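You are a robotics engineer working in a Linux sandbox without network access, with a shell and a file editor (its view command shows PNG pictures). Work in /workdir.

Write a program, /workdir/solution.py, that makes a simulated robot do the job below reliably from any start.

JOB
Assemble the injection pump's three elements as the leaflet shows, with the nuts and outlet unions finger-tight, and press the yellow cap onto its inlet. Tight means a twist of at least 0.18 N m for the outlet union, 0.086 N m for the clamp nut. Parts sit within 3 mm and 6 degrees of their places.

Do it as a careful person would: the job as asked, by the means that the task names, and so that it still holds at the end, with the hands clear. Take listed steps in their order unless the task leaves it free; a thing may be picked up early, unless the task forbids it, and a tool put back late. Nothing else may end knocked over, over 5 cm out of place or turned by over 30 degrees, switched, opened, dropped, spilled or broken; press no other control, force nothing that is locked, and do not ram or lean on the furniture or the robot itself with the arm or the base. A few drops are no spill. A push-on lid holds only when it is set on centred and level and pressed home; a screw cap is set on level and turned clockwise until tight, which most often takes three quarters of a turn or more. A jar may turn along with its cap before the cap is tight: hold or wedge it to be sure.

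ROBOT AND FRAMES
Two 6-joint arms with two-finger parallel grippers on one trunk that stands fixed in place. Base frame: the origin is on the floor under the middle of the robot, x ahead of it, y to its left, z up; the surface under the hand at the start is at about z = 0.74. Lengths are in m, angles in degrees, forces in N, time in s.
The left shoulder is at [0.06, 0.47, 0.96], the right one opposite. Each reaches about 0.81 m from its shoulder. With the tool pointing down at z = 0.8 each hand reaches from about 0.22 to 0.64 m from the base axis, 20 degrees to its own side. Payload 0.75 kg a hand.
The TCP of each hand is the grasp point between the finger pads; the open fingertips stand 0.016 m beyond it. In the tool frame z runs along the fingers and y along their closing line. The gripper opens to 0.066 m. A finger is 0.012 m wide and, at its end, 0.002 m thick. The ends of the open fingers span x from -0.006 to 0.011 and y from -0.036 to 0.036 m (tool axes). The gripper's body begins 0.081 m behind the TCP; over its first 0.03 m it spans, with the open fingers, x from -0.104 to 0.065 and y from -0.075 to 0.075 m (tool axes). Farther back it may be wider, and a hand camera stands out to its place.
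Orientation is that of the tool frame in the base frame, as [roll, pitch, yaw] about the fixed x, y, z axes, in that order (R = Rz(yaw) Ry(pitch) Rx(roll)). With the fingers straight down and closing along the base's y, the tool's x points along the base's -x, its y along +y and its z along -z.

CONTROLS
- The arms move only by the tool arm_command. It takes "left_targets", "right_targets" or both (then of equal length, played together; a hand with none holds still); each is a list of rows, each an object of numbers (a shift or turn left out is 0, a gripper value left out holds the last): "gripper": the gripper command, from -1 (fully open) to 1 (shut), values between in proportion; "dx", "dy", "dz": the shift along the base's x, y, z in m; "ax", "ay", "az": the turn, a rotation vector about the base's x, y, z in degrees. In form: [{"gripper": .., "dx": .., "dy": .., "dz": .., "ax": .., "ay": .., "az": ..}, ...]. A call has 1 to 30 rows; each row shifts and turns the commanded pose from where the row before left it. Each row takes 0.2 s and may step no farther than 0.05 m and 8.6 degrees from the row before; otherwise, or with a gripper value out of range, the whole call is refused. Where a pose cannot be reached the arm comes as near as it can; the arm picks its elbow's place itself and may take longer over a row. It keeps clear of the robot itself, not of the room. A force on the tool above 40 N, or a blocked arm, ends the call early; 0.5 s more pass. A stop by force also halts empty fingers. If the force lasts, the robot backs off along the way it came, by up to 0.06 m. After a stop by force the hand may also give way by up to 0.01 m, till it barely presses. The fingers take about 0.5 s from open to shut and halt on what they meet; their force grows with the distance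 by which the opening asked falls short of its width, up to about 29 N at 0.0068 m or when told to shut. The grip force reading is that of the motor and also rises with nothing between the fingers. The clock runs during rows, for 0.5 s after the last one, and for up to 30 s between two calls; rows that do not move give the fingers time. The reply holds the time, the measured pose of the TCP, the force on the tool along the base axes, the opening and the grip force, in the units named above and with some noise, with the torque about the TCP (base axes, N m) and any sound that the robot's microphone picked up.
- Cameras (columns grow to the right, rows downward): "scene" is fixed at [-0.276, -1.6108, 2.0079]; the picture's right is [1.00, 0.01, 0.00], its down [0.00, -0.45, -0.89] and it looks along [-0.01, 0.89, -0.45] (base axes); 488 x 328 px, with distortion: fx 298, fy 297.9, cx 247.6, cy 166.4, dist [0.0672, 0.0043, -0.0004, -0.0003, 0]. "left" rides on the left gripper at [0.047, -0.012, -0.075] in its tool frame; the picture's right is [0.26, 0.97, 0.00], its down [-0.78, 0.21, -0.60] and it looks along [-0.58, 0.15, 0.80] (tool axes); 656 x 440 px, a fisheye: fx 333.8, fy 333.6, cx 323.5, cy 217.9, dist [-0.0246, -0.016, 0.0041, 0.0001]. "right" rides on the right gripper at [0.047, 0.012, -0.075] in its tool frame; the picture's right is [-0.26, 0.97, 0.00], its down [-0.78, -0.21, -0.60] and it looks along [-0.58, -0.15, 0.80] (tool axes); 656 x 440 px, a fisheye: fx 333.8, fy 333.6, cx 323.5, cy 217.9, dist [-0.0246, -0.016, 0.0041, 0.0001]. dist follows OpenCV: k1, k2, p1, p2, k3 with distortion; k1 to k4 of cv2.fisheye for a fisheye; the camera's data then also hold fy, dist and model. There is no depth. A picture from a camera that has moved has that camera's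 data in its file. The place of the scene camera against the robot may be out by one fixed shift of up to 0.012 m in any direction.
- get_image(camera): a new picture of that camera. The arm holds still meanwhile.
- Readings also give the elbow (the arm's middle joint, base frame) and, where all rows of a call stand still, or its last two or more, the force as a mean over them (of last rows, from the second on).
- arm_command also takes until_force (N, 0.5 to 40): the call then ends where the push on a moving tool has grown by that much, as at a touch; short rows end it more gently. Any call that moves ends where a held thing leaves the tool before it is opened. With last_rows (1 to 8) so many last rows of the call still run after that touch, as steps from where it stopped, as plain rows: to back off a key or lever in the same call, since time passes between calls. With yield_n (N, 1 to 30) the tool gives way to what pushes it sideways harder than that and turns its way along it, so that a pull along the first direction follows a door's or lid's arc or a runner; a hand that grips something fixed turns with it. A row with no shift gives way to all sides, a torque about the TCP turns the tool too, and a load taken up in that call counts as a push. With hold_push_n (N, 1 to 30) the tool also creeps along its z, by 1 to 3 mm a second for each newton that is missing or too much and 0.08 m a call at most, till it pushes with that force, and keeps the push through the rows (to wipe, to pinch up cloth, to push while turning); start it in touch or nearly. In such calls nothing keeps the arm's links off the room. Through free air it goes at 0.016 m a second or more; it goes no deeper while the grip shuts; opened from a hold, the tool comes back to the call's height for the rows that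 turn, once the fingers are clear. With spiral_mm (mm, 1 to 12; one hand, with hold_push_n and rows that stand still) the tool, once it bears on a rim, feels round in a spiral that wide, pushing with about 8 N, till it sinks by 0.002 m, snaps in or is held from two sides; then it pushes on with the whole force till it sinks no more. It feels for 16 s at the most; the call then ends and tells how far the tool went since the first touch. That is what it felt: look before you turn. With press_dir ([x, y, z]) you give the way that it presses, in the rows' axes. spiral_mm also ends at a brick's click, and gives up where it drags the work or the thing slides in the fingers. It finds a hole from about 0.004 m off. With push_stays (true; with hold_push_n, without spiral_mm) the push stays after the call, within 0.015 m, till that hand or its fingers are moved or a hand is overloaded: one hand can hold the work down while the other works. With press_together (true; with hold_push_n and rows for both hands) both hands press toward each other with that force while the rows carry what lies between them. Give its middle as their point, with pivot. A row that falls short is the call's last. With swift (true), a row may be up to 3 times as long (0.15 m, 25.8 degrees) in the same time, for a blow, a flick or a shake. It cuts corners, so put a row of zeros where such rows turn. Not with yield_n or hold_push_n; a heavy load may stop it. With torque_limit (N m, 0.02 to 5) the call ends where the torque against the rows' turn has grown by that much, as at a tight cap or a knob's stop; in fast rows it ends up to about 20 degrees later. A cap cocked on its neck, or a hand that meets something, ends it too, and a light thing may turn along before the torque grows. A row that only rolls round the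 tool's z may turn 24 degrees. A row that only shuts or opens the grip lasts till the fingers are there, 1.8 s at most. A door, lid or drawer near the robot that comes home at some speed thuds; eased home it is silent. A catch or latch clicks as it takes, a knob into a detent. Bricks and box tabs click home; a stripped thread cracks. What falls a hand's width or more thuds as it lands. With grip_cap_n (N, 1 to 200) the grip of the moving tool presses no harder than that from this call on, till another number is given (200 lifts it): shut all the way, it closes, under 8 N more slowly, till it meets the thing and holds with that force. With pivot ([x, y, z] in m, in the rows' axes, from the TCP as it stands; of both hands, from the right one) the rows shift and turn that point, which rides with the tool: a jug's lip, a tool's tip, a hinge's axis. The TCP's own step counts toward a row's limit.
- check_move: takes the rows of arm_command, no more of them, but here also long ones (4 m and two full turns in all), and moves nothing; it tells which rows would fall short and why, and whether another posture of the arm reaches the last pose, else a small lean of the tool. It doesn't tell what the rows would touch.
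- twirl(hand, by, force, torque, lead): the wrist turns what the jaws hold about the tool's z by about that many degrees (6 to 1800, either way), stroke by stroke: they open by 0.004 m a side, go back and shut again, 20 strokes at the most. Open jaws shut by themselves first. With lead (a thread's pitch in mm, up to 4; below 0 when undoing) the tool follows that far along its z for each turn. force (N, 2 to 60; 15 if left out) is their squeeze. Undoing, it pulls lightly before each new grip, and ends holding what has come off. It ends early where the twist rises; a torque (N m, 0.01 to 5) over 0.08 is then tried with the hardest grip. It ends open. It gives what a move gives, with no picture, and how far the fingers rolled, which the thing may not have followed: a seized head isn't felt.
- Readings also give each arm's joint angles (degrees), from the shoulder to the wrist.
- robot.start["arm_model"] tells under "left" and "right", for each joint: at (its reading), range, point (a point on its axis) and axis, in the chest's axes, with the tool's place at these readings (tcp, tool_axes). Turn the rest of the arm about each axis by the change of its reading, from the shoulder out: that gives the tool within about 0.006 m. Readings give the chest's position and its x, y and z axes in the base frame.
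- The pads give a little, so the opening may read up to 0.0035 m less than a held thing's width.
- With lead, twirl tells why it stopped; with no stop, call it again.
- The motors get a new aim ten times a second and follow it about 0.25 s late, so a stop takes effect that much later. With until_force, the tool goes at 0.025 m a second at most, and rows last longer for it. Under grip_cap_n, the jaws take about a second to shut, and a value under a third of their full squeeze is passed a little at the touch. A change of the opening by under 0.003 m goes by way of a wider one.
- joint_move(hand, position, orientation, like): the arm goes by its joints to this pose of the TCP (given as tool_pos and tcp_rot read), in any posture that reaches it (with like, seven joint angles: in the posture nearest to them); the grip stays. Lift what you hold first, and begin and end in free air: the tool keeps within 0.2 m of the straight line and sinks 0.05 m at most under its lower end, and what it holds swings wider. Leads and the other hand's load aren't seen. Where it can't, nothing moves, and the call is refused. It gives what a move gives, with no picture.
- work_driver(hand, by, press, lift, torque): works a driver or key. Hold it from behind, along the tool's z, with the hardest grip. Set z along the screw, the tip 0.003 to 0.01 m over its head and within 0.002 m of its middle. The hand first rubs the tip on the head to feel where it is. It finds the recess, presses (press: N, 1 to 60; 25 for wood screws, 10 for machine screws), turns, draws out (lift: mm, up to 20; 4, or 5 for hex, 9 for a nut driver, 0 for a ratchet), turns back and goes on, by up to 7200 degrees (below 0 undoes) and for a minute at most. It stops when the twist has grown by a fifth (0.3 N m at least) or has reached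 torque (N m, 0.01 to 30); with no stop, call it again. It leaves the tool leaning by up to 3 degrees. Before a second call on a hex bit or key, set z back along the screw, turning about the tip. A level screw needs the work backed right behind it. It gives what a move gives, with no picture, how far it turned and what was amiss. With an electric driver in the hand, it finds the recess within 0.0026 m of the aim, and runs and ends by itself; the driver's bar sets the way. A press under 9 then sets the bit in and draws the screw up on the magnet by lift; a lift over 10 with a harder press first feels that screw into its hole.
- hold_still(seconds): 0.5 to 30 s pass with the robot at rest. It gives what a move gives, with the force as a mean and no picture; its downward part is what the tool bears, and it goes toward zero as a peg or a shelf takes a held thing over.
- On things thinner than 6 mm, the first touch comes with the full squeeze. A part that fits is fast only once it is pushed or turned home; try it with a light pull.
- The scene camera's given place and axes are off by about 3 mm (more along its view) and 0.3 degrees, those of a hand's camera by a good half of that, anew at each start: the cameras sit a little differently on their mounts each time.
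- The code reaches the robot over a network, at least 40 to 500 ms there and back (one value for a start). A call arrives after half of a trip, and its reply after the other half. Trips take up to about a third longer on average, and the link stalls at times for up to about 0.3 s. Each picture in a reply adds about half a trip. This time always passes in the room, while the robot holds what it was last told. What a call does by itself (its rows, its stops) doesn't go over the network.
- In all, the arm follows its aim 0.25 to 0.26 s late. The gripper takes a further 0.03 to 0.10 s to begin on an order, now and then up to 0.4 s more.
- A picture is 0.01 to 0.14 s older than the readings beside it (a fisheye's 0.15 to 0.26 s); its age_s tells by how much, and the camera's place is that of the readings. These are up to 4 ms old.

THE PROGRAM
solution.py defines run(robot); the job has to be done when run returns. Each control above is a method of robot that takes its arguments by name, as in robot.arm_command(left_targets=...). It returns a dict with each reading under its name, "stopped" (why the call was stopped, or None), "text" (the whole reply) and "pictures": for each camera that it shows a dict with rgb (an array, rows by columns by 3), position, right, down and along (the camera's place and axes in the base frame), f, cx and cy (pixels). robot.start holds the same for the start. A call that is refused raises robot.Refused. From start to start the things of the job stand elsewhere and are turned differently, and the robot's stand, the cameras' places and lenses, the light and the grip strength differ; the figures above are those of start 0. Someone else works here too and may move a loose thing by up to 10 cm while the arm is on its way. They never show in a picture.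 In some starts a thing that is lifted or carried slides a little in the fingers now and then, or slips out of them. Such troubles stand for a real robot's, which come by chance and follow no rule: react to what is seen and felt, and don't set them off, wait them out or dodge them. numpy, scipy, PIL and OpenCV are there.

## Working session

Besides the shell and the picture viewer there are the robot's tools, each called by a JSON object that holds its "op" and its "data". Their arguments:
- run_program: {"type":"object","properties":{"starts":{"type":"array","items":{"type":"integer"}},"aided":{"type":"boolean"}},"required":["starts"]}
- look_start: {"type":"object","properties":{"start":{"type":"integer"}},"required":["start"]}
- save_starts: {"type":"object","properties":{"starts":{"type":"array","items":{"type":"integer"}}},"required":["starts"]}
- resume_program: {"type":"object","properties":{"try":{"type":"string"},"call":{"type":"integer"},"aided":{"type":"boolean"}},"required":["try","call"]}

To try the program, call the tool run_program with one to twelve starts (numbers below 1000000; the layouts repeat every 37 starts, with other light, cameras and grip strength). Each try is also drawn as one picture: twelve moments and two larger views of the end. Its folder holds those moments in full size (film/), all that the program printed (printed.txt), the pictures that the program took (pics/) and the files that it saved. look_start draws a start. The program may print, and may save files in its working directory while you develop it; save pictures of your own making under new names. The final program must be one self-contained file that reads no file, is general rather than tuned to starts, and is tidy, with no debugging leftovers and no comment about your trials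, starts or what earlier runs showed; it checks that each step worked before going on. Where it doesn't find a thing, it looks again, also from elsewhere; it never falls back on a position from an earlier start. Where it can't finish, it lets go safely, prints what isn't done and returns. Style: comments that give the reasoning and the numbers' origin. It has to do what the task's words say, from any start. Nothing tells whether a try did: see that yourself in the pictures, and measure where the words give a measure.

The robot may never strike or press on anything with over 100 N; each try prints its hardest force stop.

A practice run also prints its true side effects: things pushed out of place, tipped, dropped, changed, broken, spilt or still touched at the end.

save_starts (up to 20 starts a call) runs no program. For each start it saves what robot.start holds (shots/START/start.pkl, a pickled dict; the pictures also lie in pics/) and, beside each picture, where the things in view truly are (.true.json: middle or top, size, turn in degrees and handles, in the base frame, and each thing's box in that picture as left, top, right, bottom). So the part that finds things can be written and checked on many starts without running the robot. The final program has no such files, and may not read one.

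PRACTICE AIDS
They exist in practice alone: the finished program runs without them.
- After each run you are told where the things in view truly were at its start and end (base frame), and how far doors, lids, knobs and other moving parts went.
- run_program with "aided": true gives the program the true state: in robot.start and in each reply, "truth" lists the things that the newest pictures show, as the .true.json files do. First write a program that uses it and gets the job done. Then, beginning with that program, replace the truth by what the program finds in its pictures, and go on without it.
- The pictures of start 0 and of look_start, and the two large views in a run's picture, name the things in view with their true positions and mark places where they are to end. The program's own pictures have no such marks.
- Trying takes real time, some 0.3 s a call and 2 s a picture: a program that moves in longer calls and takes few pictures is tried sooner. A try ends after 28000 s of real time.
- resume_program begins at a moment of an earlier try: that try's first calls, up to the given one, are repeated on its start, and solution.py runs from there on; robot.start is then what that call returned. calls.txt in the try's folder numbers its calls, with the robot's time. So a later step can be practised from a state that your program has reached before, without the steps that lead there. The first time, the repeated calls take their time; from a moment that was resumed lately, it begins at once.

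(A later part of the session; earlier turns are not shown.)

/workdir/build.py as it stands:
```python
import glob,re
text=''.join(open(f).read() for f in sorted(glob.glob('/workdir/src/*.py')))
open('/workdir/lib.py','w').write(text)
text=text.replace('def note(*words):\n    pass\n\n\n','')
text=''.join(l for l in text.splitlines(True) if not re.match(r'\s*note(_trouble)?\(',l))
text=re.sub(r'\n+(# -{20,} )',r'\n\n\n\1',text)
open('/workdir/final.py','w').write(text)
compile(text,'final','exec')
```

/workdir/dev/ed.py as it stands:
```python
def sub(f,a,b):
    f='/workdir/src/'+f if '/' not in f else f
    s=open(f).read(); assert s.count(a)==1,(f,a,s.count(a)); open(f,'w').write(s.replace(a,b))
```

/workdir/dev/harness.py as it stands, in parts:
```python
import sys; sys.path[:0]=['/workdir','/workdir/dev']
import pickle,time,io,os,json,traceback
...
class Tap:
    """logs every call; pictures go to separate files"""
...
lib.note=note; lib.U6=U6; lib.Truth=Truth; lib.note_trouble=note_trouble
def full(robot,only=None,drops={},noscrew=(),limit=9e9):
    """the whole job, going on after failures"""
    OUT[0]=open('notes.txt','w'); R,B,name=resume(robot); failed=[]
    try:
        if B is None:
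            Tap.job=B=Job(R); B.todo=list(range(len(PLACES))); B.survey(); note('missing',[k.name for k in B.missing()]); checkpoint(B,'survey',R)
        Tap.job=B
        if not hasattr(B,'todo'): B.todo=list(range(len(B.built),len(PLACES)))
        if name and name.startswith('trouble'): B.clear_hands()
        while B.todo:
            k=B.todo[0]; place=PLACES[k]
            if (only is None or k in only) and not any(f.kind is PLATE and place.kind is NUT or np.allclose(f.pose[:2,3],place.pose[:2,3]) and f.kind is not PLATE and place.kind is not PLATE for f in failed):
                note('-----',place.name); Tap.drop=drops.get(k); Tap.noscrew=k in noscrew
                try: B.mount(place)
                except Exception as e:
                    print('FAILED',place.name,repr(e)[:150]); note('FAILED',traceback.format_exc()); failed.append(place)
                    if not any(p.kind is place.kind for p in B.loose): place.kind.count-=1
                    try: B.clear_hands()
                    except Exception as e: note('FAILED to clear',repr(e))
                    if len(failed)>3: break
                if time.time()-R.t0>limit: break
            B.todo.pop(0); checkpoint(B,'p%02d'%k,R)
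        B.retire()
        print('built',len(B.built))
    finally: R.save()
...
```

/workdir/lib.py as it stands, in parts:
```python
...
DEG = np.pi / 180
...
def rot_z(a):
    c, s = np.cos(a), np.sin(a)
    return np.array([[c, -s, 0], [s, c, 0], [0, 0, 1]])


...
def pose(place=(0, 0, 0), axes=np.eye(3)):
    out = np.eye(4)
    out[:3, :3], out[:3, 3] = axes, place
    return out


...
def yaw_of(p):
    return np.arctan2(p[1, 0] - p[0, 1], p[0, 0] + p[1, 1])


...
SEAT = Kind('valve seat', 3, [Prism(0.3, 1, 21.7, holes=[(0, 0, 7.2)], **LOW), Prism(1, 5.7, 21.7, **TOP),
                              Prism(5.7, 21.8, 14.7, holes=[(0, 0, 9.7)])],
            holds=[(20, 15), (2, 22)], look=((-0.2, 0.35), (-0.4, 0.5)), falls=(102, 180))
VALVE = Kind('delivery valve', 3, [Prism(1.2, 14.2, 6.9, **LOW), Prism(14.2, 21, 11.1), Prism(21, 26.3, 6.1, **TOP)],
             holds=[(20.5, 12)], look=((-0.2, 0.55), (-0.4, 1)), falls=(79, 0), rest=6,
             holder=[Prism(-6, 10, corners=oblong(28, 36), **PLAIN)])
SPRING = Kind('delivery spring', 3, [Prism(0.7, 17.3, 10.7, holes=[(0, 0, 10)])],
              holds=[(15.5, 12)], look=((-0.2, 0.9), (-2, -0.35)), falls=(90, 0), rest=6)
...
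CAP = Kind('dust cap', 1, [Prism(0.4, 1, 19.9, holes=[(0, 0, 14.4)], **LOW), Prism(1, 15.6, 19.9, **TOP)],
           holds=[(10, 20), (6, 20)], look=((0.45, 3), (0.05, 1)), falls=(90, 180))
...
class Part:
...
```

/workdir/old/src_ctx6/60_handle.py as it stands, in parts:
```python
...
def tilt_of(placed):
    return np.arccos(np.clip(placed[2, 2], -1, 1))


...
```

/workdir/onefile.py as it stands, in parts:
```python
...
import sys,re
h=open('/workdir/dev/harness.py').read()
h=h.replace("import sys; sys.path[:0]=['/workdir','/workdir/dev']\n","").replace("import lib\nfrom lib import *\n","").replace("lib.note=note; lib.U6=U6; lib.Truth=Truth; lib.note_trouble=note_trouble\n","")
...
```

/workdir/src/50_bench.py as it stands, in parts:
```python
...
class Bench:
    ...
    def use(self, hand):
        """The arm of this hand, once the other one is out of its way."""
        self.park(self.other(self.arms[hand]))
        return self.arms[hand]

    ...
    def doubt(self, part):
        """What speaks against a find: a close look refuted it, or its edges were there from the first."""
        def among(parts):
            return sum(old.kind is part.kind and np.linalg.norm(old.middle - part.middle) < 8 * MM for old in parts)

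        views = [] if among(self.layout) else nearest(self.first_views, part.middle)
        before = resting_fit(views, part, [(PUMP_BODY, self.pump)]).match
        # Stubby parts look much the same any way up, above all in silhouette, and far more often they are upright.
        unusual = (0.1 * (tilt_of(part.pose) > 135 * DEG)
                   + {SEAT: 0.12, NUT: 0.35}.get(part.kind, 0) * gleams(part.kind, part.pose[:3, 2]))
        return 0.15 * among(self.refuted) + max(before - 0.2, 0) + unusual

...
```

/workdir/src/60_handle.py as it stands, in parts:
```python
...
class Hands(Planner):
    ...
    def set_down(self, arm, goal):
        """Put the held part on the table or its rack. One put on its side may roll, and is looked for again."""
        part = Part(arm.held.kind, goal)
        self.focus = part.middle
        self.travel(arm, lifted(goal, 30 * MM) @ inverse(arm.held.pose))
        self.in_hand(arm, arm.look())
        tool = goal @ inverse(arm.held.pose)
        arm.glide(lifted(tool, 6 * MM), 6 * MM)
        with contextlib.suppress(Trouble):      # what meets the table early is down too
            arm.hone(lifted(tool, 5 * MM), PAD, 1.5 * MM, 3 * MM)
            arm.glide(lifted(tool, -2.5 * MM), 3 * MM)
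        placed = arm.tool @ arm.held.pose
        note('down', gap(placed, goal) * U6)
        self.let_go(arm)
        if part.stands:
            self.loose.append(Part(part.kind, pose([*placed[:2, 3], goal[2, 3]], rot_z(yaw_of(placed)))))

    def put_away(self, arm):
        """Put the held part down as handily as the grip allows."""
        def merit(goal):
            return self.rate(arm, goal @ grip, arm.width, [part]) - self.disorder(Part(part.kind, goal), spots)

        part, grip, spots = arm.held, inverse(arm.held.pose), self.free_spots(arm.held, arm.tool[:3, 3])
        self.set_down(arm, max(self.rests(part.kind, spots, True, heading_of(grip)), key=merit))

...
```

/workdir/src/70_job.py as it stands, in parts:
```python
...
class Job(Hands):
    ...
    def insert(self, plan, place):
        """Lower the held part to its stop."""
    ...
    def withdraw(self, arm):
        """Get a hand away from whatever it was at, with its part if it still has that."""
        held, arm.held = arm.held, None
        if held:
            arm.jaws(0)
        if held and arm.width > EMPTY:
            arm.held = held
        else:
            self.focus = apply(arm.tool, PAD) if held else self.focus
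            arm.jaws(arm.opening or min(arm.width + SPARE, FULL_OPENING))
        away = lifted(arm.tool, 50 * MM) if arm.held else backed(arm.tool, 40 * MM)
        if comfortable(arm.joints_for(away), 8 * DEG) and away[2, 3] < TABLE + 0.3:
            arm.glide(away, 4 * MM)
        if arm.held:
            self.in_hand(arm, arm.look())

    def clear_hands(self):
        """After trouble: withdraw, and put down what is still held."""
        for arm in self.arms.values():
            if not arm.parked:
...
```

{"op": "run_program", "data": {"starts": [2,4,9,12,14,19,25,28], "aided": true}}

```text
start 2: the program ran to its end; ended at 625 s after 339 calls; force stops 0; side effects: none; picture: runs/047_start2/film.png
truly, at the start (base frame, m): flanged barrel middle [0.65, 0.363, 0.776], turned -90.0 degrees; delivery valve middle [0.495, 0.353, 0.759], turned -90.0 degrees; delivery spring middle [0.487, -0.206, 0.755], turned -89.0 degrees; flanged barrel middle [0.65, 0.305, 0.776], turned -90.0 degrees; delivery valve middle [0.495, 0.295, 0.759], turned -90.0 degrees; delivery spring middle [0.501, -0.259, 0.755], turned -94.0 degrees; flanged barrel middle [0.65, 0.247, 0.776], turned -90.0 degrees; valve seat middle [0.545, 0.208, 0.751], turned -97.0 degrees; delivery valve middle [0.495, 0.237, 0.759], turned -90.0 degrees; delivery spring middle [0.492, -0.296, 0.755], turned -97.0 degrees; clamp plate middle [0.65, -0.28, 0.759], turned -90.0 degrees; outlet union middle [0.443, -0.076, 0.769], turned -74.0 degrees; outlet union middle [0.595, -0.205, 0.769], turned -71.0 degrees; outlet union middle [0.465, -0.359, 0.769], turned -87.0 degrees; clamp nut middle [0.552, -0.295, 0.746], turned -115.0 degrees
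truly, at the end (base frame, m): flanged barrel middle [0.65, 0.363, 0.776], turned -90.0 degrees; valve seat middle [0.564, 0.081, 0.885], turned -150.0 degrees; delivery valve middle [0.495, 0.353, 0.759], turned -90.0 degrees; delivery spring middle [0.565, 0.08, 0.912], turned -57.0 degrees; flanged barrel middle [0.65, 0.305, 0.776], turned -90.0 degrees; valve seat middle [0.687, 0.175, 0.751], turned -67.0 degrees; delivery valve middle [0.495, 0.295, 0.759], turned -90.0 degrees; delivery spring middle [0.501, -0.259, 0.755], turned -94.0 degrees; flanged barrel middle [0.565, 0.08, 0.858], turned -90.0 degrees; valve seat middle [0.527, 0.201, 0.749], turned 32.0 degrees; delivery valve middle [0.565, 0.08, 0.896], turned -72.0 degrees; clamp plate middle [0.65, -0.28, 0.759], turned -90.0 degrees; outlet union middle [0.443, -0.076, 0.769], turned -74.0 degrees; outlet union middle [0.595, -0.205, 0.769], turned -71.0 degrees; outlet union middle [0.465, -0.359, 0.769], turned -87.0 degrees; clamp nut middle [0.47, -0.423, 0.746], turned -101.0 degrees
valve seat at y = 50 mm: practice drop
valve seat at y = 50 mm: the jaws did not close on the valve seat as they should
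delivery valve at y = 50 mm: practice drop
delivery spring at y = 50 mm: practice drop
dust cap: practice drop
built 5
wall 578 (robot 525) cpu 49 calls 339 pics 72 MB 305

start 4: the program ran to its end; ended at 781 s after 396 calls; force stops 0; side effects: none; picture: runs/047_start4/film.png
truly, at the start (base frame, m): flanged barrel middle [0.65, 0.363, 0.776], turned -90.0 degrees; valve seat middle [0.552, 0.343, 0.751], turned -76.0 degrees; delivery valve middle [0.495, 0.353, 0.759], turned -90.0 degrees; delivery spring middle [0.504, -0.183, 0.755], turned -93.0 degrees; flanged barrel middle [0.65, 0.305, 0.776], turned -90.0 degrees; valve seat middle [0.455, 0.253, 0.751], turned -83.0 degrees; delivery valve middle [0.495, 0.295, 0.759], turned -90.0 degrees; delivery spring middle [0.488, -0.221, 0.755], turned -95.0 degrees; flanged barrel middle [0.65, 0.247, 0.776], turned -90.0 degrees; valve seat middle [0.54, 0.225, 0.751], turned -79.0 degrees; delivery valve middle [0.495, 0.237, 0.759], turned -90.0 degrees; delivery spring middle [0.488, -0.258, 0.755], turned -95.0 degrees; clamp plate middle [0.65, -0.28, 0.759], turned -90.0 degrees; outlet union middle [0.585, -0.217, 0.769], turned -91.0 degrees; outlet union middle [0.585, -0.265, 0.769], turned -106.0 degrees; outlet union middle [0.547, -0.33, 0.769], turned -103.0 degrees
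truly, at the end (base frame, m): flanged barrel middle [0.565, 0.03, 0.858], turned -89.0 degrees; valve seat middle [0.552, 0.343, 0.751], turned -76.0 degrees; delivery valve middle [0.495, 0.353, 0.759], turned -90.0 degrees; flanged barrel middle [0.65, 0.305, 0.776], turned -90.0 degrees; delivery spring middle [0.488, -0.221, 0.755], turned -95.0 degrees; flanged barrel middle [0.65, 0.247, 0.776], turned -90.0 degrees; valve seat middle [0.492, 0.173, 0.751], turned 1.0 degrees; delivery spring middle [0.404, -0.141, 0.746], turned 67.0 degrees; clamp plate middle [0.65, -0.28, 0.759], turned -90.0 degrees; outlet union middle [0.585, -0.217, 0.769], turned -91.0 degrees; outlet union middle [0.585, -0.265, 0.769], turned -106.0 degrees; outlet union middle [0.547, -0.33, 0.769], turned -103.0 degrees; clamp nut middle [0.456, -0.427, 0.746], turned -64.0 degrees; clamp nut middle [0.558, -0.38, 0.746], turned -78.0 degrees; dust cap middle [0.507, 0.102, 0.855], turned -59.0 degrees
valve seat at y = 0 mm: practice drop
delivery valve at y = 0 mm: practice drop
delivery spring at y = 0 mm: practice drop
dust cap: practice drop
built 5
wall 694 (robot 638) cpu 53 calls 396 pics 83 MB 301

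start 9: the program ran to its end; ended at 688 s after 387 calls; force stops 0; side effects: none; picture: runs/047_start9/film.png
truly, at the start (base frame, m): flanged barrel middle [0.65, 0.363, 0.776], turned -90.0 degrees; valve seat middle [0.551, 0.346, 0.751], turned -89.0 degrees; delivery valve middle [0.495, 0.353, 0.759], turned -90.0 degrees; delivery spring middle [0.503, -0.197, 0.755], turned -97.0 degrees; flanged barrel middle [0.65, 0.305, 0.776], turned -90.0 degrees; valve seat middle [0.455, 0.242, 0.751], turned -85.0 degrees; delivery valve middle [0.495, 0.295, 0.759], turned -90.0 degrees; delivery spring middle [0.499, -0.258, 0.755], turned -91.0 degrees; flanged barrel middle [0.65, 0.247, 0.776], turned -90.0 degrees; valve seat middle [0.481, 0.2, 0.751], turned -59.0 degrees; delivery valve middle [0.495, 0.237, 0.759], turned -90.0 degrees; delivery spring middle [0.488, -0.294, 0.755], turned -97.0 degrees; clamp plate middle [0.65, -0.28, 0.759], turned -90.0 degrees; outlet union middle [0.558, -0.216, 0.769], turned -74.0 degrees; outlet union middle [0.544, -0.275, 0.769], turned -94.0 degrees; outlet union middle [0.539, -0.326, 0.769], turned -86.0 degrees
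truly, at the end (base frame, m): flanged barrel middle [0.565, -0.02, 0.858], turned -90.0 degrees; valve seat middle [0.551, 0.346, 0.751], turned -89.0 degrees; delivery valve middle [0.495, 0.353, 0.759], turned -90.0 degrees; delivery spring middle [0.337, -0.255, 0.746], turned -60.0 degrees; flanged barrel middle [0.65, 0.305, 0.776], turned -90.0 degrees; delivery spring middle [0.564, -0.02, 0.912], turned -121.0 degrees; flanged barrel middle [0.65, 0.247, 0.776], turned -90.0 degrees; valve seat middle [0.481, 0.2, 0.751], turned -59.0 degrees; delivery valve middle [0.495, 0.237, 0.759], turned -90.0 degrees; clamp plate middle [0.65, -0.28, 0.759], turned -90.0 degrees; outlet union middle [0.558, -0.216, 0.769], turned -74.0 degrees; outlet union middle [0.544, -0.275, 0.769], turned -94.0 degrees; outlet union middle [0.539, -0.326, 0.769], turned -86.0 degrees; clamp nut middle [0.548, -0.429, 0.746], turned -89.0 degrees; dust cap middle [0.507, 0.102, 0.855], turned 111.0 degrees
valve seat at y = -50 mm: practice drop
delivery valve at y = -50 mm: practice drop
delivery spring at y = -50 mm: practice drop
dust cap: practice drop
dust cap: the dust cap does not sit right
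built 5
wall 661 (robot 589) cpu 51 calls 387 pics 78 MB 304

start 12: the program ran to its end; ended at 561 s after 317 calls; force stops 0; side effects: none; picture: runs/047_start12/film.png
truly, at the start (base frame, m): flanged barrel middle [0.65, 0.363, 0.776], turned -90.0 degrees; valve seat middle [0.515, 0.394, 0.751], turned -52.0 degrees; delivery valve middle [0.495, 0.353, 0.759], turned -90.0 degrees; delivery spring middle [0.496, -0.202, 0.755], turned -87.0 degrees; flanged barrel middle [0.65, 0.305, 0.776], turned -90.0 degrees; valve seat middle [0.538, 0.299, 0.751], turned -90.0 degrees; delivery valve middle [0.495, 0.295, 0.759], turned -90.0 degrees; delivery spring middle [0.49, -0.279, 0.755], turned -95.0 degrees; flanged barrel middle [0.65, 0.247, 0.776], turned -90.0 degrees; valve seat middle [0.572, 0.228, 0.751], turned -119.0 degrees; delivery valve middle [0.495, 0.237, 0.759], turned -90.0 degrees; delivery spring middle [0.495, -0.308, 0.755], turned -90.0 degrees; clamp plate middle [0.65, -0.28, 0.759], turned -90.0 degrees; outlet union middle [0.574, -0.2, 0.769], turned -119.0 degrees; outlet union middle [0.582, -0.282, 0.769], turned -82.0 degrees; outlet union middle [0.57, -0.333, 0.769], turned -100.0 degrees
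truly, at the end (base frame, m): flanged barrel middle [0.565, -0.02, 0.858], turned -90.0 degrees; delivery spring middle [0.566, -0.019, 0.912], turned -157.0 degrees; flanged barrel middle [0.65, 0.305, 0.776], turned -90.0 degrees; valve seat middle [0.538, 0.299, 0.751], turned -90.0 degrees; delivery valve middle [0.565, -0.019, 0.896], turned -44.0 degrees; delivery spring middle [0.49, -0.279, 0.755], turned -95.0 degrees; flanged barrel middle [0.65, 0.247, 0.776], turned -90.0 degrees; valve seat middle [0.565, -0.019, 0.885], turned -107.0 degrees; delivery valve middle [0.495, 0.237, 0.759], turned -90.0 degrees; clamp plate middle [0.65, -0.28, 0.759], turned -90.0 degrees; outlet union middle [0.574, -0.2, 0.769], turned -119.0 degrees; outlet union middle [0.582, -0.282, 0.769], turned -82.0 degrees; outlet union middle [0.57, -0.333, 0.769], turned -100.0 degrees; clamp nut middle [0.423, -0.258, 0.746], turned -71.0 degrees; clamp nut middle [0.429, -0.354, 0.746], turned -100.0 degrees; dust cap middle [0.507, 0.102, 0.855], turned -27.0 degrees
valve seat at y = -50 mm: practice drop
delivery valve at y = -50 mm: practice drop
delivery spring at y = -50 mm: practice drop
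dust cap: practice drop
built 5
wall 547 (robot 484) cpu 52 calls 317 pics 67 MB 306

start 14: the program ran to its end; ended at 1032 s after 534 calls; force stops 0; side effects: none; picture: runs/047_start14/film.png
truly, at the start (base frame, m): flanged barrel middle [0.65, 0.363, 0.776], turned -90.0 degrees; valve seat middle [0.455, 0.325, 0.751], turned -52.0 degrees; delivery valve middle [0.495, 0.353, 0.759], turned -90.0 degrees; delivery spring middle [0.497, -0.22, 0.755], turned -78.0 degrees; flanged barrel middle [0.65, 0.305, 0.776], turned -90.0 degrees; valve seat middle [0.534, 0.317, 0.751], turned -63.0 degrees; delivery valve middle [0.495, 0.295, 0.759], turned -90.0 degrees; delivery spring middle [0.489, -0.261, 0.755], turned -89.0 degrees; flanged barrel middle [0.65, 0.247, 0.776], turned -90.0 degrees; delivery valve middle [0.495, 0.237, 0.759], turned -90.0 degrees; delivery spring middle [0.491, -0.318, 0.755], turned -89.0 degrees; clamp plate middle [0.65, -0.28, 0.759], turned -90.0 degrees; outlet union middle [0.553, -0.201, 0.769], turned -85.0 degrees; outlet union middle [0.564, -0.276, 0.769], turned -103.0 degrees; outlet union middle [0.578, -0.331, 0.769], turned -95.0 degrees; clamp nut middle [0.538, -0.435, 0.746], turned -96.0 degrees
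truly, at the end (base frame, m): flanged barrel middle [0.65, 0.363, 0.776], turned -90.0 degrees; flanged barrel middle [0.65, 0.305, 0.776], turned -90.0 degrees; valve seat middle [0.566, 0.08, 0.885], turned -61.0 degrees; delivery valve middle [0.566, 0.081, 0.896], turned -149.0 degrees; flanged barrel middle [0.565, 0.08, 0.858], turned -90.0 degrees; delivery spring middle [0.566, 0.081, 0.912], turned -85.0 degrees; clamp plate middle [0.65, -0.28, 0.759], turned -90.0 degrees; outlet union middle [0.553, -0.201, 0.769], turned -85.0 degrees; outlet union middle [0.564, -0.276, 0.769], turned -103.0 degrees; outlet union middle [0.578, -0.331, 0.769], turned -95.0 degrees; clamp nut middle [0.538, -0.435, 0.746], turned -96.0 degrees; dust cap middle [0.507, 0.102, 0.855], turned 29.0 degrees
valve seat at y = 50 mm: practice drop
delivery valve at y = 50 mm: practice drop
delivery spring at y = 50 mm: practice drop
dust cap: practice drop
dust cap: the dust cap does not go in
dust cap: the dust cap is not in its place
built 5
wall 954 (robot 858) cpu 81 calls 534 pics 107 MB 307

start 19: the program ran to its end; ended at 531 s after 315 calls; force stops 0; side effects: none; picture: runs/047_start19/film.png
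truly, at the start (base frame, m): flanged barrel middle [0.65, 0.363, 0.776], turned -90.0 degrees; valve seat middle [0.514, 0.397, 0.751], turned -116.0 degrees; delivery valve middle [0.495, 0.353, 0.759], turned -90.0 degrees; delivery spring middle [0.5, -0.215, 0.755], turned -104.0 degrees; flanged barrel middle [0.65, 0.305, 0.776], turned -90.0 degrees; valve seat middle [0.447, 0.285, 0.751], turned -121.0 degrees; delivery valve middle [0.495, 0.295, 0.759], turned -90.0 degrees; delivery spring middle [0.499, -0.258, 0.755], turned -96.0 degrees; flanged barrel middle [0.65, 0.247, 0.776], turned -90.0 degrees; valve seat middle [0.531, 0.203, 0.751], turned -70.0 degrees; delivery valve middle [0.495, 0.237, 0.759], turned -90.0 degrees; clamp plate middle [0.65, -0.28, 0.759], turned -90.0 degrees; outlet union middle [0.446, -0.093, 0.769], turned -63.0 degrees; outlet union middle [0.566, -0.189, 0.769], turned -64.0 degrees; outlet union middle [0.582, -0.247, 0.769], turned -114.0 degrees; clamp nut middle [0.44, -0.291, 0.746], turned -55.0 degrees
truly, at the end (base frame, m): flanged barrel middle [0.565, 0.03, 0.858], turned -90.0 degrees; delivery valve middle [0.495, 0.353, 0.759], turned -90.0 degrees; flanged barrel middle [0.65, 0.305, 0.776], turned -90.0 degrees; valve seat middle [0.447, 0.285, 0.751], turned -121.0 degrees; delivery valve middle [0.565, 0.03, 0.896], turned -60.0 degrees; delivery spring middle [0.443, -0.262, 0.746], turned -71.0 degrees; flanged barrel middle [0.65, 0.247, 0.776], turned -90.0 degrees; valve seat middle [0.564, 0.03, 0.885], turned -38.0 degrees; delivery spring middle [0.565, 0.03, 0.912], turned -39.0 degrees; clamp plate middle [0.65, -0.28, 0.759], turned -90.0 degrees; outlet union middle [0.446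, -0.093, 0.769], turned -63.0 degrees; outlet union middle [0.566, -0.189, 0.769], turned -64.0 degrees; outlet union middle [0.582, -0.247, 0.769], turned -114.0 degrees; clamp nut middle [0.44, -0.291, 0.746], turned -55.0 degrees; dust cap middle [0.507, 0.102, 0.855], turned -62.0 degrees
valve seat at y = 0 mm: practice drop
delivery valve at y = 0 mm: practice drop
delivery spring at y = 0 mm: practice drop
dust cap: practice drop
built 5
wall 527 (robot 474) cpu 50 calls 315 pics 67 MB 306

start 25: the program ran to its end; ended at 1174 s after 530 calls; force stops 0; side effects: none; picture: runs/047_start25/film.png
truly, at the start (base frame, m): flanged barrel middle [0.65, 0.363, 0.776], turned -90.0 degrees; valve seat middle [0.565, 0.368, 0.751], turned -71.0 degrees; delivery spring middle [0.502, -0.203, 0.755], turned -95.0 degrees; flanged barrel middle [0.65, 0.305, 0.776], turned -90.0 degrees; valve seat middle [0.452, 0.259, 0.751], turned -71.0 degrees; delivery valve middle [0.495, 0.295, 0.759], turned -90.0 degrees; delivery spring middle [0.5, -0.236, 0.755], turned -95.0 degrees; flanged barrel middle [0.65, 0.247, 0.776], turned -90.0 degrees; valve seat middle [0.593, 0.283, 0.751], turned -92.0 degrees; delivery spring middle [0.503, -0.282, 0.755], turned -75.0 degrees; clamp plate middle [0.65, -0.28, 0.759], turned -90.0 degrees; outlet union middle [0.553, -0.215, 0.769], turned -87.0 degrees; outlet union middle [0.593, -0.267, 0.769], turned -73.0 degrees; outlet union middle [0.546, -0.316, 0.769], turned -90.0 degrees; clamp nut middle [0.42, -0.363, 0.746], turned -68.0 degrees; clamp nut middle [0.482, -0.389, 0.746], turned -116.0 degrees
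truly, at the end (base frame, m): flanged barrel middle [0.565, 0.03, 0.858], turned -89.0 degrees; flanged barrel middle [0.65, 0.305, 0.776], turned -90.0 degrees; flanged barrel middle [0.65, 0.247, 0.776], turned -90.0 degrees; valve seat middle [0.411, 0.227, 0.751], turned -121.0 degrees; delivery valve middle [0.453, 0.206, 0.746], turned 86.0 degrees; delivery spring middle [0.474, -0.375, 0.746], turned -31.0 degrees; clamp plate middle [0.65, -0.28, 0.759], turned -90.0 degrees; outlet union middle [0.553, -0.215, 0.769], turned -87.0 degrees; outlet union middle [0.593, -0.267, 0.769], turned -73.0 degrees; outlet union middle [0.546, -0.316, 0.769], turned -90.0 degrees; clamp nut middle [0.42, -0.364, 0.746], turned -68.0 degrees; clamp nut middle [0.482, -0.389, 0.746], turned -116.0 degrees; dust cap middle [0.374, 0.022, 0.748], turned -41.0 degrees
valve seat at y = 0 mm: practice drop
delivery valve at y = 0 mm: practice drop
delivery spring at y = 0 mm: practice drop
dust cap: practice drop
dust cap: the jaws did not close on the dust cap as they should
dust cap: the dust cap does not go in
dust cap: the dust cap does not go in
dust cap: the dust cap does not go in
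FAILED dust cap Trouble('the dust cap could not be fitted')
built 4
wall 1007 (robot 929) cpu 69 calls 530 pics 102 MB 307

start 28: the program ran to its end; ended at 863 s after 436 calls; force stops 0; side effects: none; picture: runs/047_start28/film.png
truly, at the start (base frame, m): flanged barrel middle [0.65, 0.363, 0.776], turned -90.0 degrees; valve seat middle [0.444, 0.344, 0.751], turned -108.0 degrees; delivery valve middle [0.495, 0.353, 0.759], turned -90.0 degrees; delivery spring middle [0.501, -0.212, 0.755], turned -91.0 degrees; flanged barrel middle [0.65, 0.305, 0.776], turned -90.0 degrees; valve seat middle [0.674, 0.193, 0.751], turned -130.0 degrees; delivery valve middle [0.495, 0.295, 0.759], turned -90.0 degrees; delivery spring middle [0.493, -0.279, 0.755], turned -89.0 degrees; flanged barrel middle [0.65, 0.247, 0.776], turned -90.0 degrees; valve seat middle [0.55, 0.255, 0.751], turned -91.0 degrees; delivery valve middle [0.495, 0.237, 0.759], turned -90.0 degrees; delivery spring middle [0.486, -0.306, 0.755], turned -86.0 degrees; clamp plate middle [0.65, -0.28, 0.759], turned -90.0 degrees; outlet union middle [0.564, -0.187, 0.769], turned -86.0 degrees; outlet union middle [0.56, -0.235, 0.769], turned -87.0 degrees; outlet union middle [0.443, -0.267, 0.769], turned -95.0 degrees
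truly, at the end (base frame, m): flanged barrel middle [0.565, 0.03, 0.858], turned -90.0 degrees; valve seat middle [0.565, 0.031, 0.885], turned -90.0 degrees; delivery valve middle [0.495, 0.353, 0.759], turned -90.0 degrees; flanged barrel middle [0.65, 0.305, 0.776], turned -90.0 degrees; valve seat middle [0.674, 0.193, 0.751], turned -130.0 degrees; delivery valve middle [0.566, 0.031, 0.896], turned -71.0 degrees; delivery spring middle [0.565, 0.03, 0.912], turned -110.0 degrees; flanged barrel middle [0.65, 0.247, 0.776], turned -90.0 degrees; valve seat middle [0.456, 0.23, 0.749], turned 37.0 degrees; delivery valve middle [0.474, 0.24, 0.746], turned -157.0 degrees; delivery spring middle [0.623, -0.32, 0.746], turned 167.0 degrees; clamp plate middle [0.65, -0.28, 0.759], turned -90.0 degrees; outlet union middle [0.564, -0.187, 0.769], turned -86.0 degrees; outlet union middle [0.56, -0.235, 0.769], turned -87.0 degrees; outlet union middle [0.443, -0.267, 0.769], turned -95.0 degrees; clamp nut middle [0.606, -0.412, 0.746], turned -54.0 degrees
valve seat at y = 0 mm: practice drop
delivery valve at y = 0 mm: practice drop
delivery spring at y = 0 mm: practice drop
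dust cap: practice drop
built 5
wall 760 (robot 677) cpu 70 calls 436 pics 107 MB 452
```

```bash
cd /workdir; for s in 25 14 9; do echo "=== $s"; sed -n '/----- dust cap/,$p' runs/047_start$s/notes.txt | grep -v "hone\|carried\|== ck\| pump \| at \|rubbed" | awk '!/candidate/ || ++c<4 {print} /found/{c=0}' | cut -c1-170 | head -48; done; echo; grep -h "found" runs/047_*/notes.txt | wc -l; sed -n '/DROP valve seat/,/did not close/p' runs/047_start2/notes.txt | cut -c1-170 | grep -v "== ck" | tail -14
```

```text
=== 25
252 ----- dust cap
252 plan 11.60
253 fetch left dust cap 11.60 15.00 -40.32 0.0118 0.0078
256 inspect [0.3 -0.3 -0.7 0.0 0.0 0.0] 0.76 84 T[0.5 -0.4 0.9] y-64 t0 z-123
259 closed 19.10 [-1.6 0.1 0.7 0.1 0.5 -0.3]
262 in hand [0.4 -0.2 0.3 -0.3 0.1 0.2] 0.59 128 T-
263 DROP dust cap [452.4 404.8 798.8]
263 TROUBLE lib.Trouble: practice drop ['mount', 'attempt', 'insert', 'insert', 'carry', 'travel', 'follow']
278   candidate dust cap 1.06 0.00 [410.9 423.4 747.5] 0.0120 T[0.4 -0.4 0.5] y-102 t180 z-123
278 found dust cap 1.06 [410.9 423.4 747.5]
278   candidate dust cap 1.04 0.10 [411.2 423.4 747.5] 177.67 T[0.1 -0.4 0.6] y-102 t180 z-123
278   candidate dust cap 0.62 0.00 [409.5 422.8 750.3] 91.72 T[1.9 0.3 -2.3] y-102 t180 z-123
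278   candidate dust cap 0.37 0.18 [504.4 226.4 748.6] 89.65 T--
278 plan 11.15
278 fetch left dust cap 11.15 15.00 -40.32 0.0120 0.0078
281 inspect [-0.2 0.2 0.3 0.0 0.0 0.0] 0.85 84 T[0.6 -0.5 0.3] y-102 t180 z-123
284 closed 0.10 [-0.6 0.0 1.1 -0.2 0.1 0.3]
284 TROUBLE lib.Trouble: the jaws did not close on the dust cap as they should ['mount', 'attempt', 'bring', 'fetch']
298 found dust cap 1.07 [353.5 385.9 747.5]
298   candidate dust cap 1.04 0.00 [353.4 385.9 747.5] 0.0149 T[0.7 0.5 0.6] y-103 t180 z-123
298   candidate dust cap 0.62 0.00 [352.5 383.6 749.7] 88.56 T[1.6 2.8 -1.7] y-103 t180 z-123
298   candidate dust cap 0.46 0.0552 [674.4 359.6 749.9] 90.06 T--
298 plan -inf
298 fetch left dust cap -8.60 145.00 -110.32 178.79 90.00
301 inspect [-0.2 0.1 1.0 -0.1 2.2 0.0] 0.69 123 T[1.2 0.4 -0.5] y-103 t180 z-123
306 closed 18.70 [-0.5 0.0 -0.7 0.0 -0.2 0.0]
309 in hand [-0.1 0.0 -0.1 0.6 -1.0 0.0] 0.71 195 T[1.7 0.6 -0.7] y-104 t180 z-82
313 in hand [-0.5 -1.5 -0.4 3.9 -1.5 1.9] 0.71 185 T[-0.2 2.3 0.3] y159 t90 z-95
315 down [-0.7 -0.1 0.6 -0.1 0.2 -0.5]
332 found dust cap 0.96 [372.9 25.1 749.1]
332   candidate dust cap 0.63 0.00 [372.9 24.1 747.6] 0.0087 T[-0.8 2.2 2.4] y158 t89 z-127
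332   candidate dust cap 0.52 0.10 [374.4 26.2 748.5] 178.72 T[-2.3 0.1 1.5] y158 t89 z-127
332   candidate dust cap 0.45 0.15 [496.4 -183.9 747.7] 0.0028 T--
332 plan 7.82
333 fetch left dust cap 7.82 55.00 -10.32 92.73 0.0078
336 inspect [-0.3 -0.2 0.2 -0.3 0.2 2.2] 0.79 87 T[-0.2 1.3 0.7] y158 t89 z-127
339 closed 18.30 [-0.7 0.4 1.2 0.0 -0.1 -0.7]
342 in hand [-0.4 -0.6 1.7 1.7 -0.8 -0.7] 0.59 139 T[0.4 0.7 -0.8] y158 t89 z-87
347 in hand [0.3 0.1 0.2 -0.1 -1.4 -0.1] 0.68 139 T[0.6 0.3 -1.1] y35 t179 z5
358 in hand [-0.1 0.1 0.0 0.2 0.0 -0.1] 0.65 139 T[0.4 -0.2 -0.9] y35 t178 z2
362 watched [0.1 0.0 0.0 0.1 0.0 0.0] 0.64 142
373 in hand [-0.6 -0.1 0.1 -0.3 0.4 0.1] 0.67 139 T[0.7 -0.1 -1.4] y35 t178 z3
377 watched [-0.3 0.0 0.1 -0.1 0.0 0.0] 0.65 145
386 TROUBLE lib.Trouble: the dust cap does not go in ['mount', 'attempt', 'insert', 'insert']
390 in hand [0.6 -0.2 -0.1 -0.3 0.4 -0.1] 0.64 139 T[1.1 -0.1 -1.0] y35 t179 z45
394 in hand [0.1 -0.3 -0.2 -0.5 -0.2 -0.1] 0.70 139 T[0.0 0.6 -0.5] y-45 t179 z-94
396 down [0.2 -1.7 1.5 -0.3 -0.1 -0.2]
399 plan 12.87
=== 14
298 ----- dust cap
298 plan 12.96
299 fetch left dust cap 12.96 15.00 -40.24 0.0093 0.0431
302 inspect [-0.3 -0.1 -0.8 0.0 0.0 0.0] 0.84 85 T[2.7 -1.0 0.9] y-116 t0 z-123
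306 closed 19.10 [0.3 -0.5 0.9 -0.2 -0.4 -0.2]
309 in hand [0.5 0.2 0.3 0.2 0.0 -0.1] 0.71 133 T[2.6 -1.6 1.2] y-116 t0 z-84
310 DROP dust cap [547.6 446.2 794.0]
310 TROUBLE lib.Trouble: practice drop ['mount', 'attempt', 'insert', 'insert', 'carry', 'travel', 'follow']
325   candidate dust cap 1.11 0.10 [516.6 472.4 748.2] 178.49 T[2.4 -0.5 0.3] y-84 t180 z-123
325 found dust cap 1.11 [516.6 472.4 748.2]
325   candidate dust cap 0.68 0.00 [515.0 472.5 750.5] 90.46 T[3.9 -0.6 -2.0] y-84 t180 z-123
325   candidate dust cap 0.48 0.34 [494.7 364.9 749.4] 88.93 T[23.8 107.0 -0.9] y-84 t180 z-123
325   candidate dust cap 0.46 0.17 [637.8 227.1 750.1] 88.50 T--
325 plan -inf
325 fetch left dust cap -9.71 145.00 -90.24 178.49 89.96
328 inspect [-1.6 1.0 0.0 -0.4 2.1 0.0] 0.82 124 T[4.3 -1.5 0.2] y-84 t180 z-123
331 closed 18.80 [-0.6 0.7 1.2 -0.1 -0.1 -0.2]
334 in hand [0.4 0.2 0.2 -0.3 0.9 0.0] 0.78 196 T[3.9 -1.6 -0.8] y-85 t179 z-83
338 in hand [0.0 0.2 0.0 -0.6 0.0 0.9] 0.74 195 T[0.2 1.1 -0.5] y-180 t89 z-101
340 down [-0.5 -1.3 2.1 -0.4 0.1 -0.6]
357 found dust cap 0.90 [381.1 17.1 749.6]
357   candidate dust cap 0.74 0.00 [380.0 16.7 748.3] 0.0093 T[1.1 2.7 2.5] y180 t89 z-127
357   candidate dust cap 0.58 0.10 [380.2 16.6 748.5] 176.86 T[0.9 2.8 2.3] y180 t89 z-127
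357   candidate dust cap 0.49 0.08 [663.6 340.2 750.0] 87.11 T--
357 plan 7.82
358 fetch left dust cap 7.82 55.00 -10.24 92.21 0.0431
361 inspect [-0.9 0.2 0.6 -0.8 0.1 2.1] 0.88 88 T[1.2 2.1 0.8] y180 t89 z-127
365 closed 19.20 [-0.4 -1.0 1.0 -0.2 -0.4 0.1]
368 in hand [0.2 0.6 2.1 -0.7 0.1 1.7] 0.57 144 T[1.0 2.0 -0.4] y-178 t88 z-85
373 in hand [-0.9 0.1 1.1 0.0 1.7 0.0] 0.64 146 T[1.1 0.3 -1.1] y34 t178 z5
385 in hand [-0.1 0.0 0.0 0.1 0.3 0.0] 0.62 146 T[1.4 0.6 -2.1] y33 t177 z2
389 watched [-0.1 0.0 0.0 0.0 0.0 0.0] 0.62 146
403 in hand [-0.1 0.1 0.0 0.2 0.0 -0.1] 0.60 147 T[1.3 -0.4 -1.0] y33 t177 z1
407 watched [-0.1 0.0 0.0 0.0 0.0 0.0] 0.60 147
416 TROUBLE lib.Trouble: the dust cap does not go in ['mount', 'attempt', 'insert', 'insert']
420 in hand [0.0 -0.1 -1.1 0.5 0.6 0.2] 0.66 146 T[1.0 -0.4 -0.9] y33 t176 z43
423 in hand [0.0 0.1 -0.3 0.2 0.2 -0.4] 0.69 146 T[0.4 1.8 -1.2] y18 t148 z-98
425 down [1.8 -1.7 2.0 -0.6 -0.3 0.0]
430 locate [0.0 0.0 0.0 0.0 0.0 0.0] 0.00 0 T--
433 locate [1.9 1.6 7.5 -1.4 0.9 0.2] 0.34 57 T-
436 locate [-0.6 -1.7 0.3 2.0 -0.5 0.0] 0.39 57 T-
449 found dust cap 0.85 [376.5 21.3 748.0]
449   candidate dust cap 0.65 0.00 [375.6 22.0 748.2] 89.82 T[0.5 2.5 0.6] y15 t180 z-123
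449   candidate dust cap 0.50 0.0627 [663.2 339.7 750.1] 87.03 T--
449   candidate dust cap 0.45 0.0477 [682.5 348.5 750.3] 87.81 T--
449 TROUBLE lib.Trouble: the dust cap is not in its place ['mount', 'attempt', 'settle', 'settle']
451 plan -inf
451 fetch right dust cap -9.10 145.00 109.76 175.09 90.04
=== 9
261 ----- dust cap
261 plan 12.02
262 fetch left dust cap 12.02 15.00 -40.40 0.0029 0.0686
265 inspect [-0.5 0.2 -0.9 0.0 0.0 0.0] 0.87 83 T[2.6 -1.7 0.5] y-99 t0 z-123
269 closed 19.30 [-0.9 0.2 -0.3 0.2 0.1 0.1]
272 in hand [0.7 0.0 -1.9 0.3 0.0 0.1] 0.66 127 T[2.5 -1.6 2.8] y-99 t0 z-84
273 DROP dust cap [487.6 413.3 794.3]
273 TROUBLE lib.Trouble: practice drop ['mount', 'attempt', 'insert', 'insert', 'carry', 'travel', 'follow']
288   candidate dust cap 1.00 0.10 [483.2 478.7 746.5] 178.11 T[2.1 -1.3 0.8] y148 t180 z-123
288 found dust cap 1.00 [483.2 478.7 746.5]
288   candidate dust cap 0.97 0.00 [483.1 478.4 747.0] 0.0102 T[2.3 -1.0 0.2] y148 t180 z-123
288   candidate dust cap 0.70 0.00 [481.9 477.3 750.2] 88.87 T[3.5 0.2 -3.0] y148 t180 z-123
288   candidate dust cap 0.50 0.21 [503.3 360.8 749.7] 89.06 T[-18.8 116.5 -2.5] y148 t180 z-123
288 plan -inf
288 fetch left dust cap -9.32 145.00 -110.40 178.11 89.95
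291 inspect [-3.0 0.8 -0.8 -2.3 2.3 0.1] 0.80 120 T[5.4 -1.8 1.5] y148 t180 z-123
296 closed 18.70 [-0.9 -0.4 0.3 -0.1 0.4 0.0]
299 in hand [-0.6 -0.2 -0.4 -0.3 0.2 0.0] 0.74 192 T[4.5 -1.9 1.7] y148 t180 z-83
303 in hand [-0.3 -1.1 -0.2 2.8 -1.0 -0.5] 0.62 189 T[1.3 2.9 -0.3] y-21 t89 z-99
306 down [-0.7 -0.3 0.5 -0.1 0.1 -0.1]
323 found dust cap 0.97 [380.8 22.3 750.5]
323   candidate dust cap 0.64 0.00 [379.1 20.3 747.6] 0.0034 T[3.0 2.9 2.0] y-19 t90 z-127
323   candidate dust cap 0.50 0.10 [382.4 22.8 749.7] 178.87 T[-0.2 0.3 -0.2] y-19 t90 z-127
323   candidate dust cap 0.38 0.17 [644.4 222.8 749.9] 86.53 T--
323 plan 6.93
323 fetch right dust cap 6.93 55.00 29.60 89.36 0.0686
326 inspect [-0.4 2.5 0.4 3.1 -1.0 0.5] 0.70 87 T[1.8 -1.6 -1.0] y-19 t90 z-127
330 closed 19.10 [-0.5 -0.6 0.6 -0.6 -0.3 -0.2]
333 in hand [-0.2 0.4 -0.5 -3.3 1.1 1.0] 0.75 137 T[2.0 -1.3 -1.2] y-18 t90 z-89
338 in hand [0.7 0.4 -0.1 0.5 -0.9 0.0] 0.70 137 T[-0.6 0.4 -1.2] y97 t2 z5
346 pressed 4 
348 pressed 8 
350 pressed 12 
352 pressed 16 
357 locate [0.0 0.1 1.5 1.0 -1.5 -0.1] 0.80 93 T[-0.1 -0.8 -2.2] y112 t0 z-15
357 TROUBLE lib.Trouble: the dust cap does not sit right ['mount', 'attempt', 'settle', 'settle']
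359 plan 12.96
360 fetch left dust cap 12.96 15.00 -40.40 0.0686 0.0686
363 inspect [-1.4 0.6 -0.2 0.0 0.0 0.0] 0.78 84 T[1.4 -0.7 -1.1] y112 t0 z-15
367 closed 19.00 [-0.9 -0.2 0.3 0.1 0.2 -0.2]
370 in hand [0.4 -0.3 -1.5 -0.1 0.4 0.1] 0.67 127 T-
374 in hand [0.2 -0.1 -0.4 0.2 0.1 0.1] 0.67 127 T-
379 !! arm_command snap None []
379 pressed 4 snap
384 locate [-0.2 0.3 -0.1 0.3 0.1 0.0] 0.79 82 T[0.9 -0.6 0.6] y111 t0 z-16

42
112 DROP valve seat [531.2 195.1 874.1]
112 TROUBLE lib.Trouble: practice drop ['mount', 'attempt', 'insert', 'insert', 'carry', 'travel', 'follow']
127   candidate valve seat 1.00 0.12 [532.1 201.3 749.5] 102.00 T[0.4 1.9 -0.1] y32 t102 z-129
127 found valve seat 1.00 [532.1 201.3 749.5]
127   candidate valve seat 0.41 0.22 [485.3 145.3 749.5] 102.65 T[47.0 58.0 -0.1] y32 t102 z-129
127   candidate valve seat 0.26 0.27 [495.2 211.2 749.6] 97.06 T[37.3 -7.9 -0.2] y32 t102 z-129
127   candidate valve seat 0.21 0.37 [655.6 214.1 749.4] 96.05 T[36.9 -37.3 2.0] y-67 t0 z-123
127   candidate valve seat 0.12 0.32 [508.7 241.0 749.9] 100.03 T[23.9 -37.8 -0.5] y32 t102 z-129
127 plan 11.04
127 fetch left valve seat 11.04 25.00 -40.15 0.0047 0.0271
130 inspect [0.4 -0.5 0.0 0.0 0.0 0.0] 0.82 146 T[1.2 -0.4 -0.6] y-121 t0 z-123
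131 hone [0.6 -0.4 -0.8 -0.1 -0.2 -0.1]
133 closed 0.00 [-0.8 0.2 0.9 0.1 0.3 -0.2]
133 TROUBLE lib.Trouble: the jaws did not close on the valve seat as they should ['mount', 'attempt', 'bring', 'fetch']
```

```bash
cd /workdir && cat > /tmp/e10.py <<'EOF'
import sys; sys.path.insert(0,'/workdir/dev')
from ed import sub
sub('50_bench.py',"unusual = (0.1 * (tilt_of(part.pose) > 135 * DEG)","unusual = (0.1 * (tilt_of(part.pose) > 135 * DEG and part.kind is not CAP)")
sub('60_handle.py','''"""Put the held part on the table or its rack. One put on its side may roll, and is looked for again."""''','''"""Put the held part on the table or its rack."""''')
sub('60_handle.py','''        if part.stands:
            self.loose.append(Part(part.kind, pose([*placed[:2, 3], goal[2, 3]], rot_z(yaw_of(placed)))))
''','''        if part.stands:
            self.loose.append(Part(part.kind, pose([*placed[:2, 3], goal[2, 3]], rot_z(yaw_of(placed)))))
        elif part.kind is CAP and tilt_of(goal) > 45 * DEG:
            # What may rock or roll is looked for again. But from the side, a cap's two ends look alike.
            self.loose.append(part)
''')
sub('70_job.py','''            if arm.held:
                self.put_away(self.use(arm.hand))
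''','''            if arm.held:
                kind, self.begun = arm.held.kind, None
                self.put_away(self.use(arm.hand))
                # A cap that gave trouble may be the other way up than was thought, so it is looked for again.
                self.loose = [part for part in self.loose if not part.kind is kind is CAP]
''')
sub('/workdir/dev/harness.py',"        Tap.job=B\n        if not hasattr(B,'todo')","""        Tap.job=B
        for K in sole:
            import copy,random
            parts=[p for p in B.loose if p.kind is K]; parts.pop(random.randrange(len(parts))); K.count=1
            for p in parts: p.kind=copy.copy(K)
        if not hasattr(B,'todo')""")
sub('/workdir/dev/harness.py',"noscrew=(),limit=9e9):","noscrew=(),limit=9e9,sole=()):")
EOF
python3 /tmp/e10.py && python3 build.py && cat > solution.py <<'EOF'
import sys; sys.path[:0]=['/workdir','/workdir/dev']
from harness import *
def run(robot):
    n=int(os.getcwd().split('start')[-1]); rs=np.random.RandomState(n); Tap.quick=True
    e=n%3
    full(robot,only=[e,6+e,9+e,14-e],drops={k:rs.uniform(0.3,0.6) for k in (6+e,9+e,14-e)},limit=1100,sole=(SEAT,VALVE,SPRING))
EOF
```

```text
(no output)
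```

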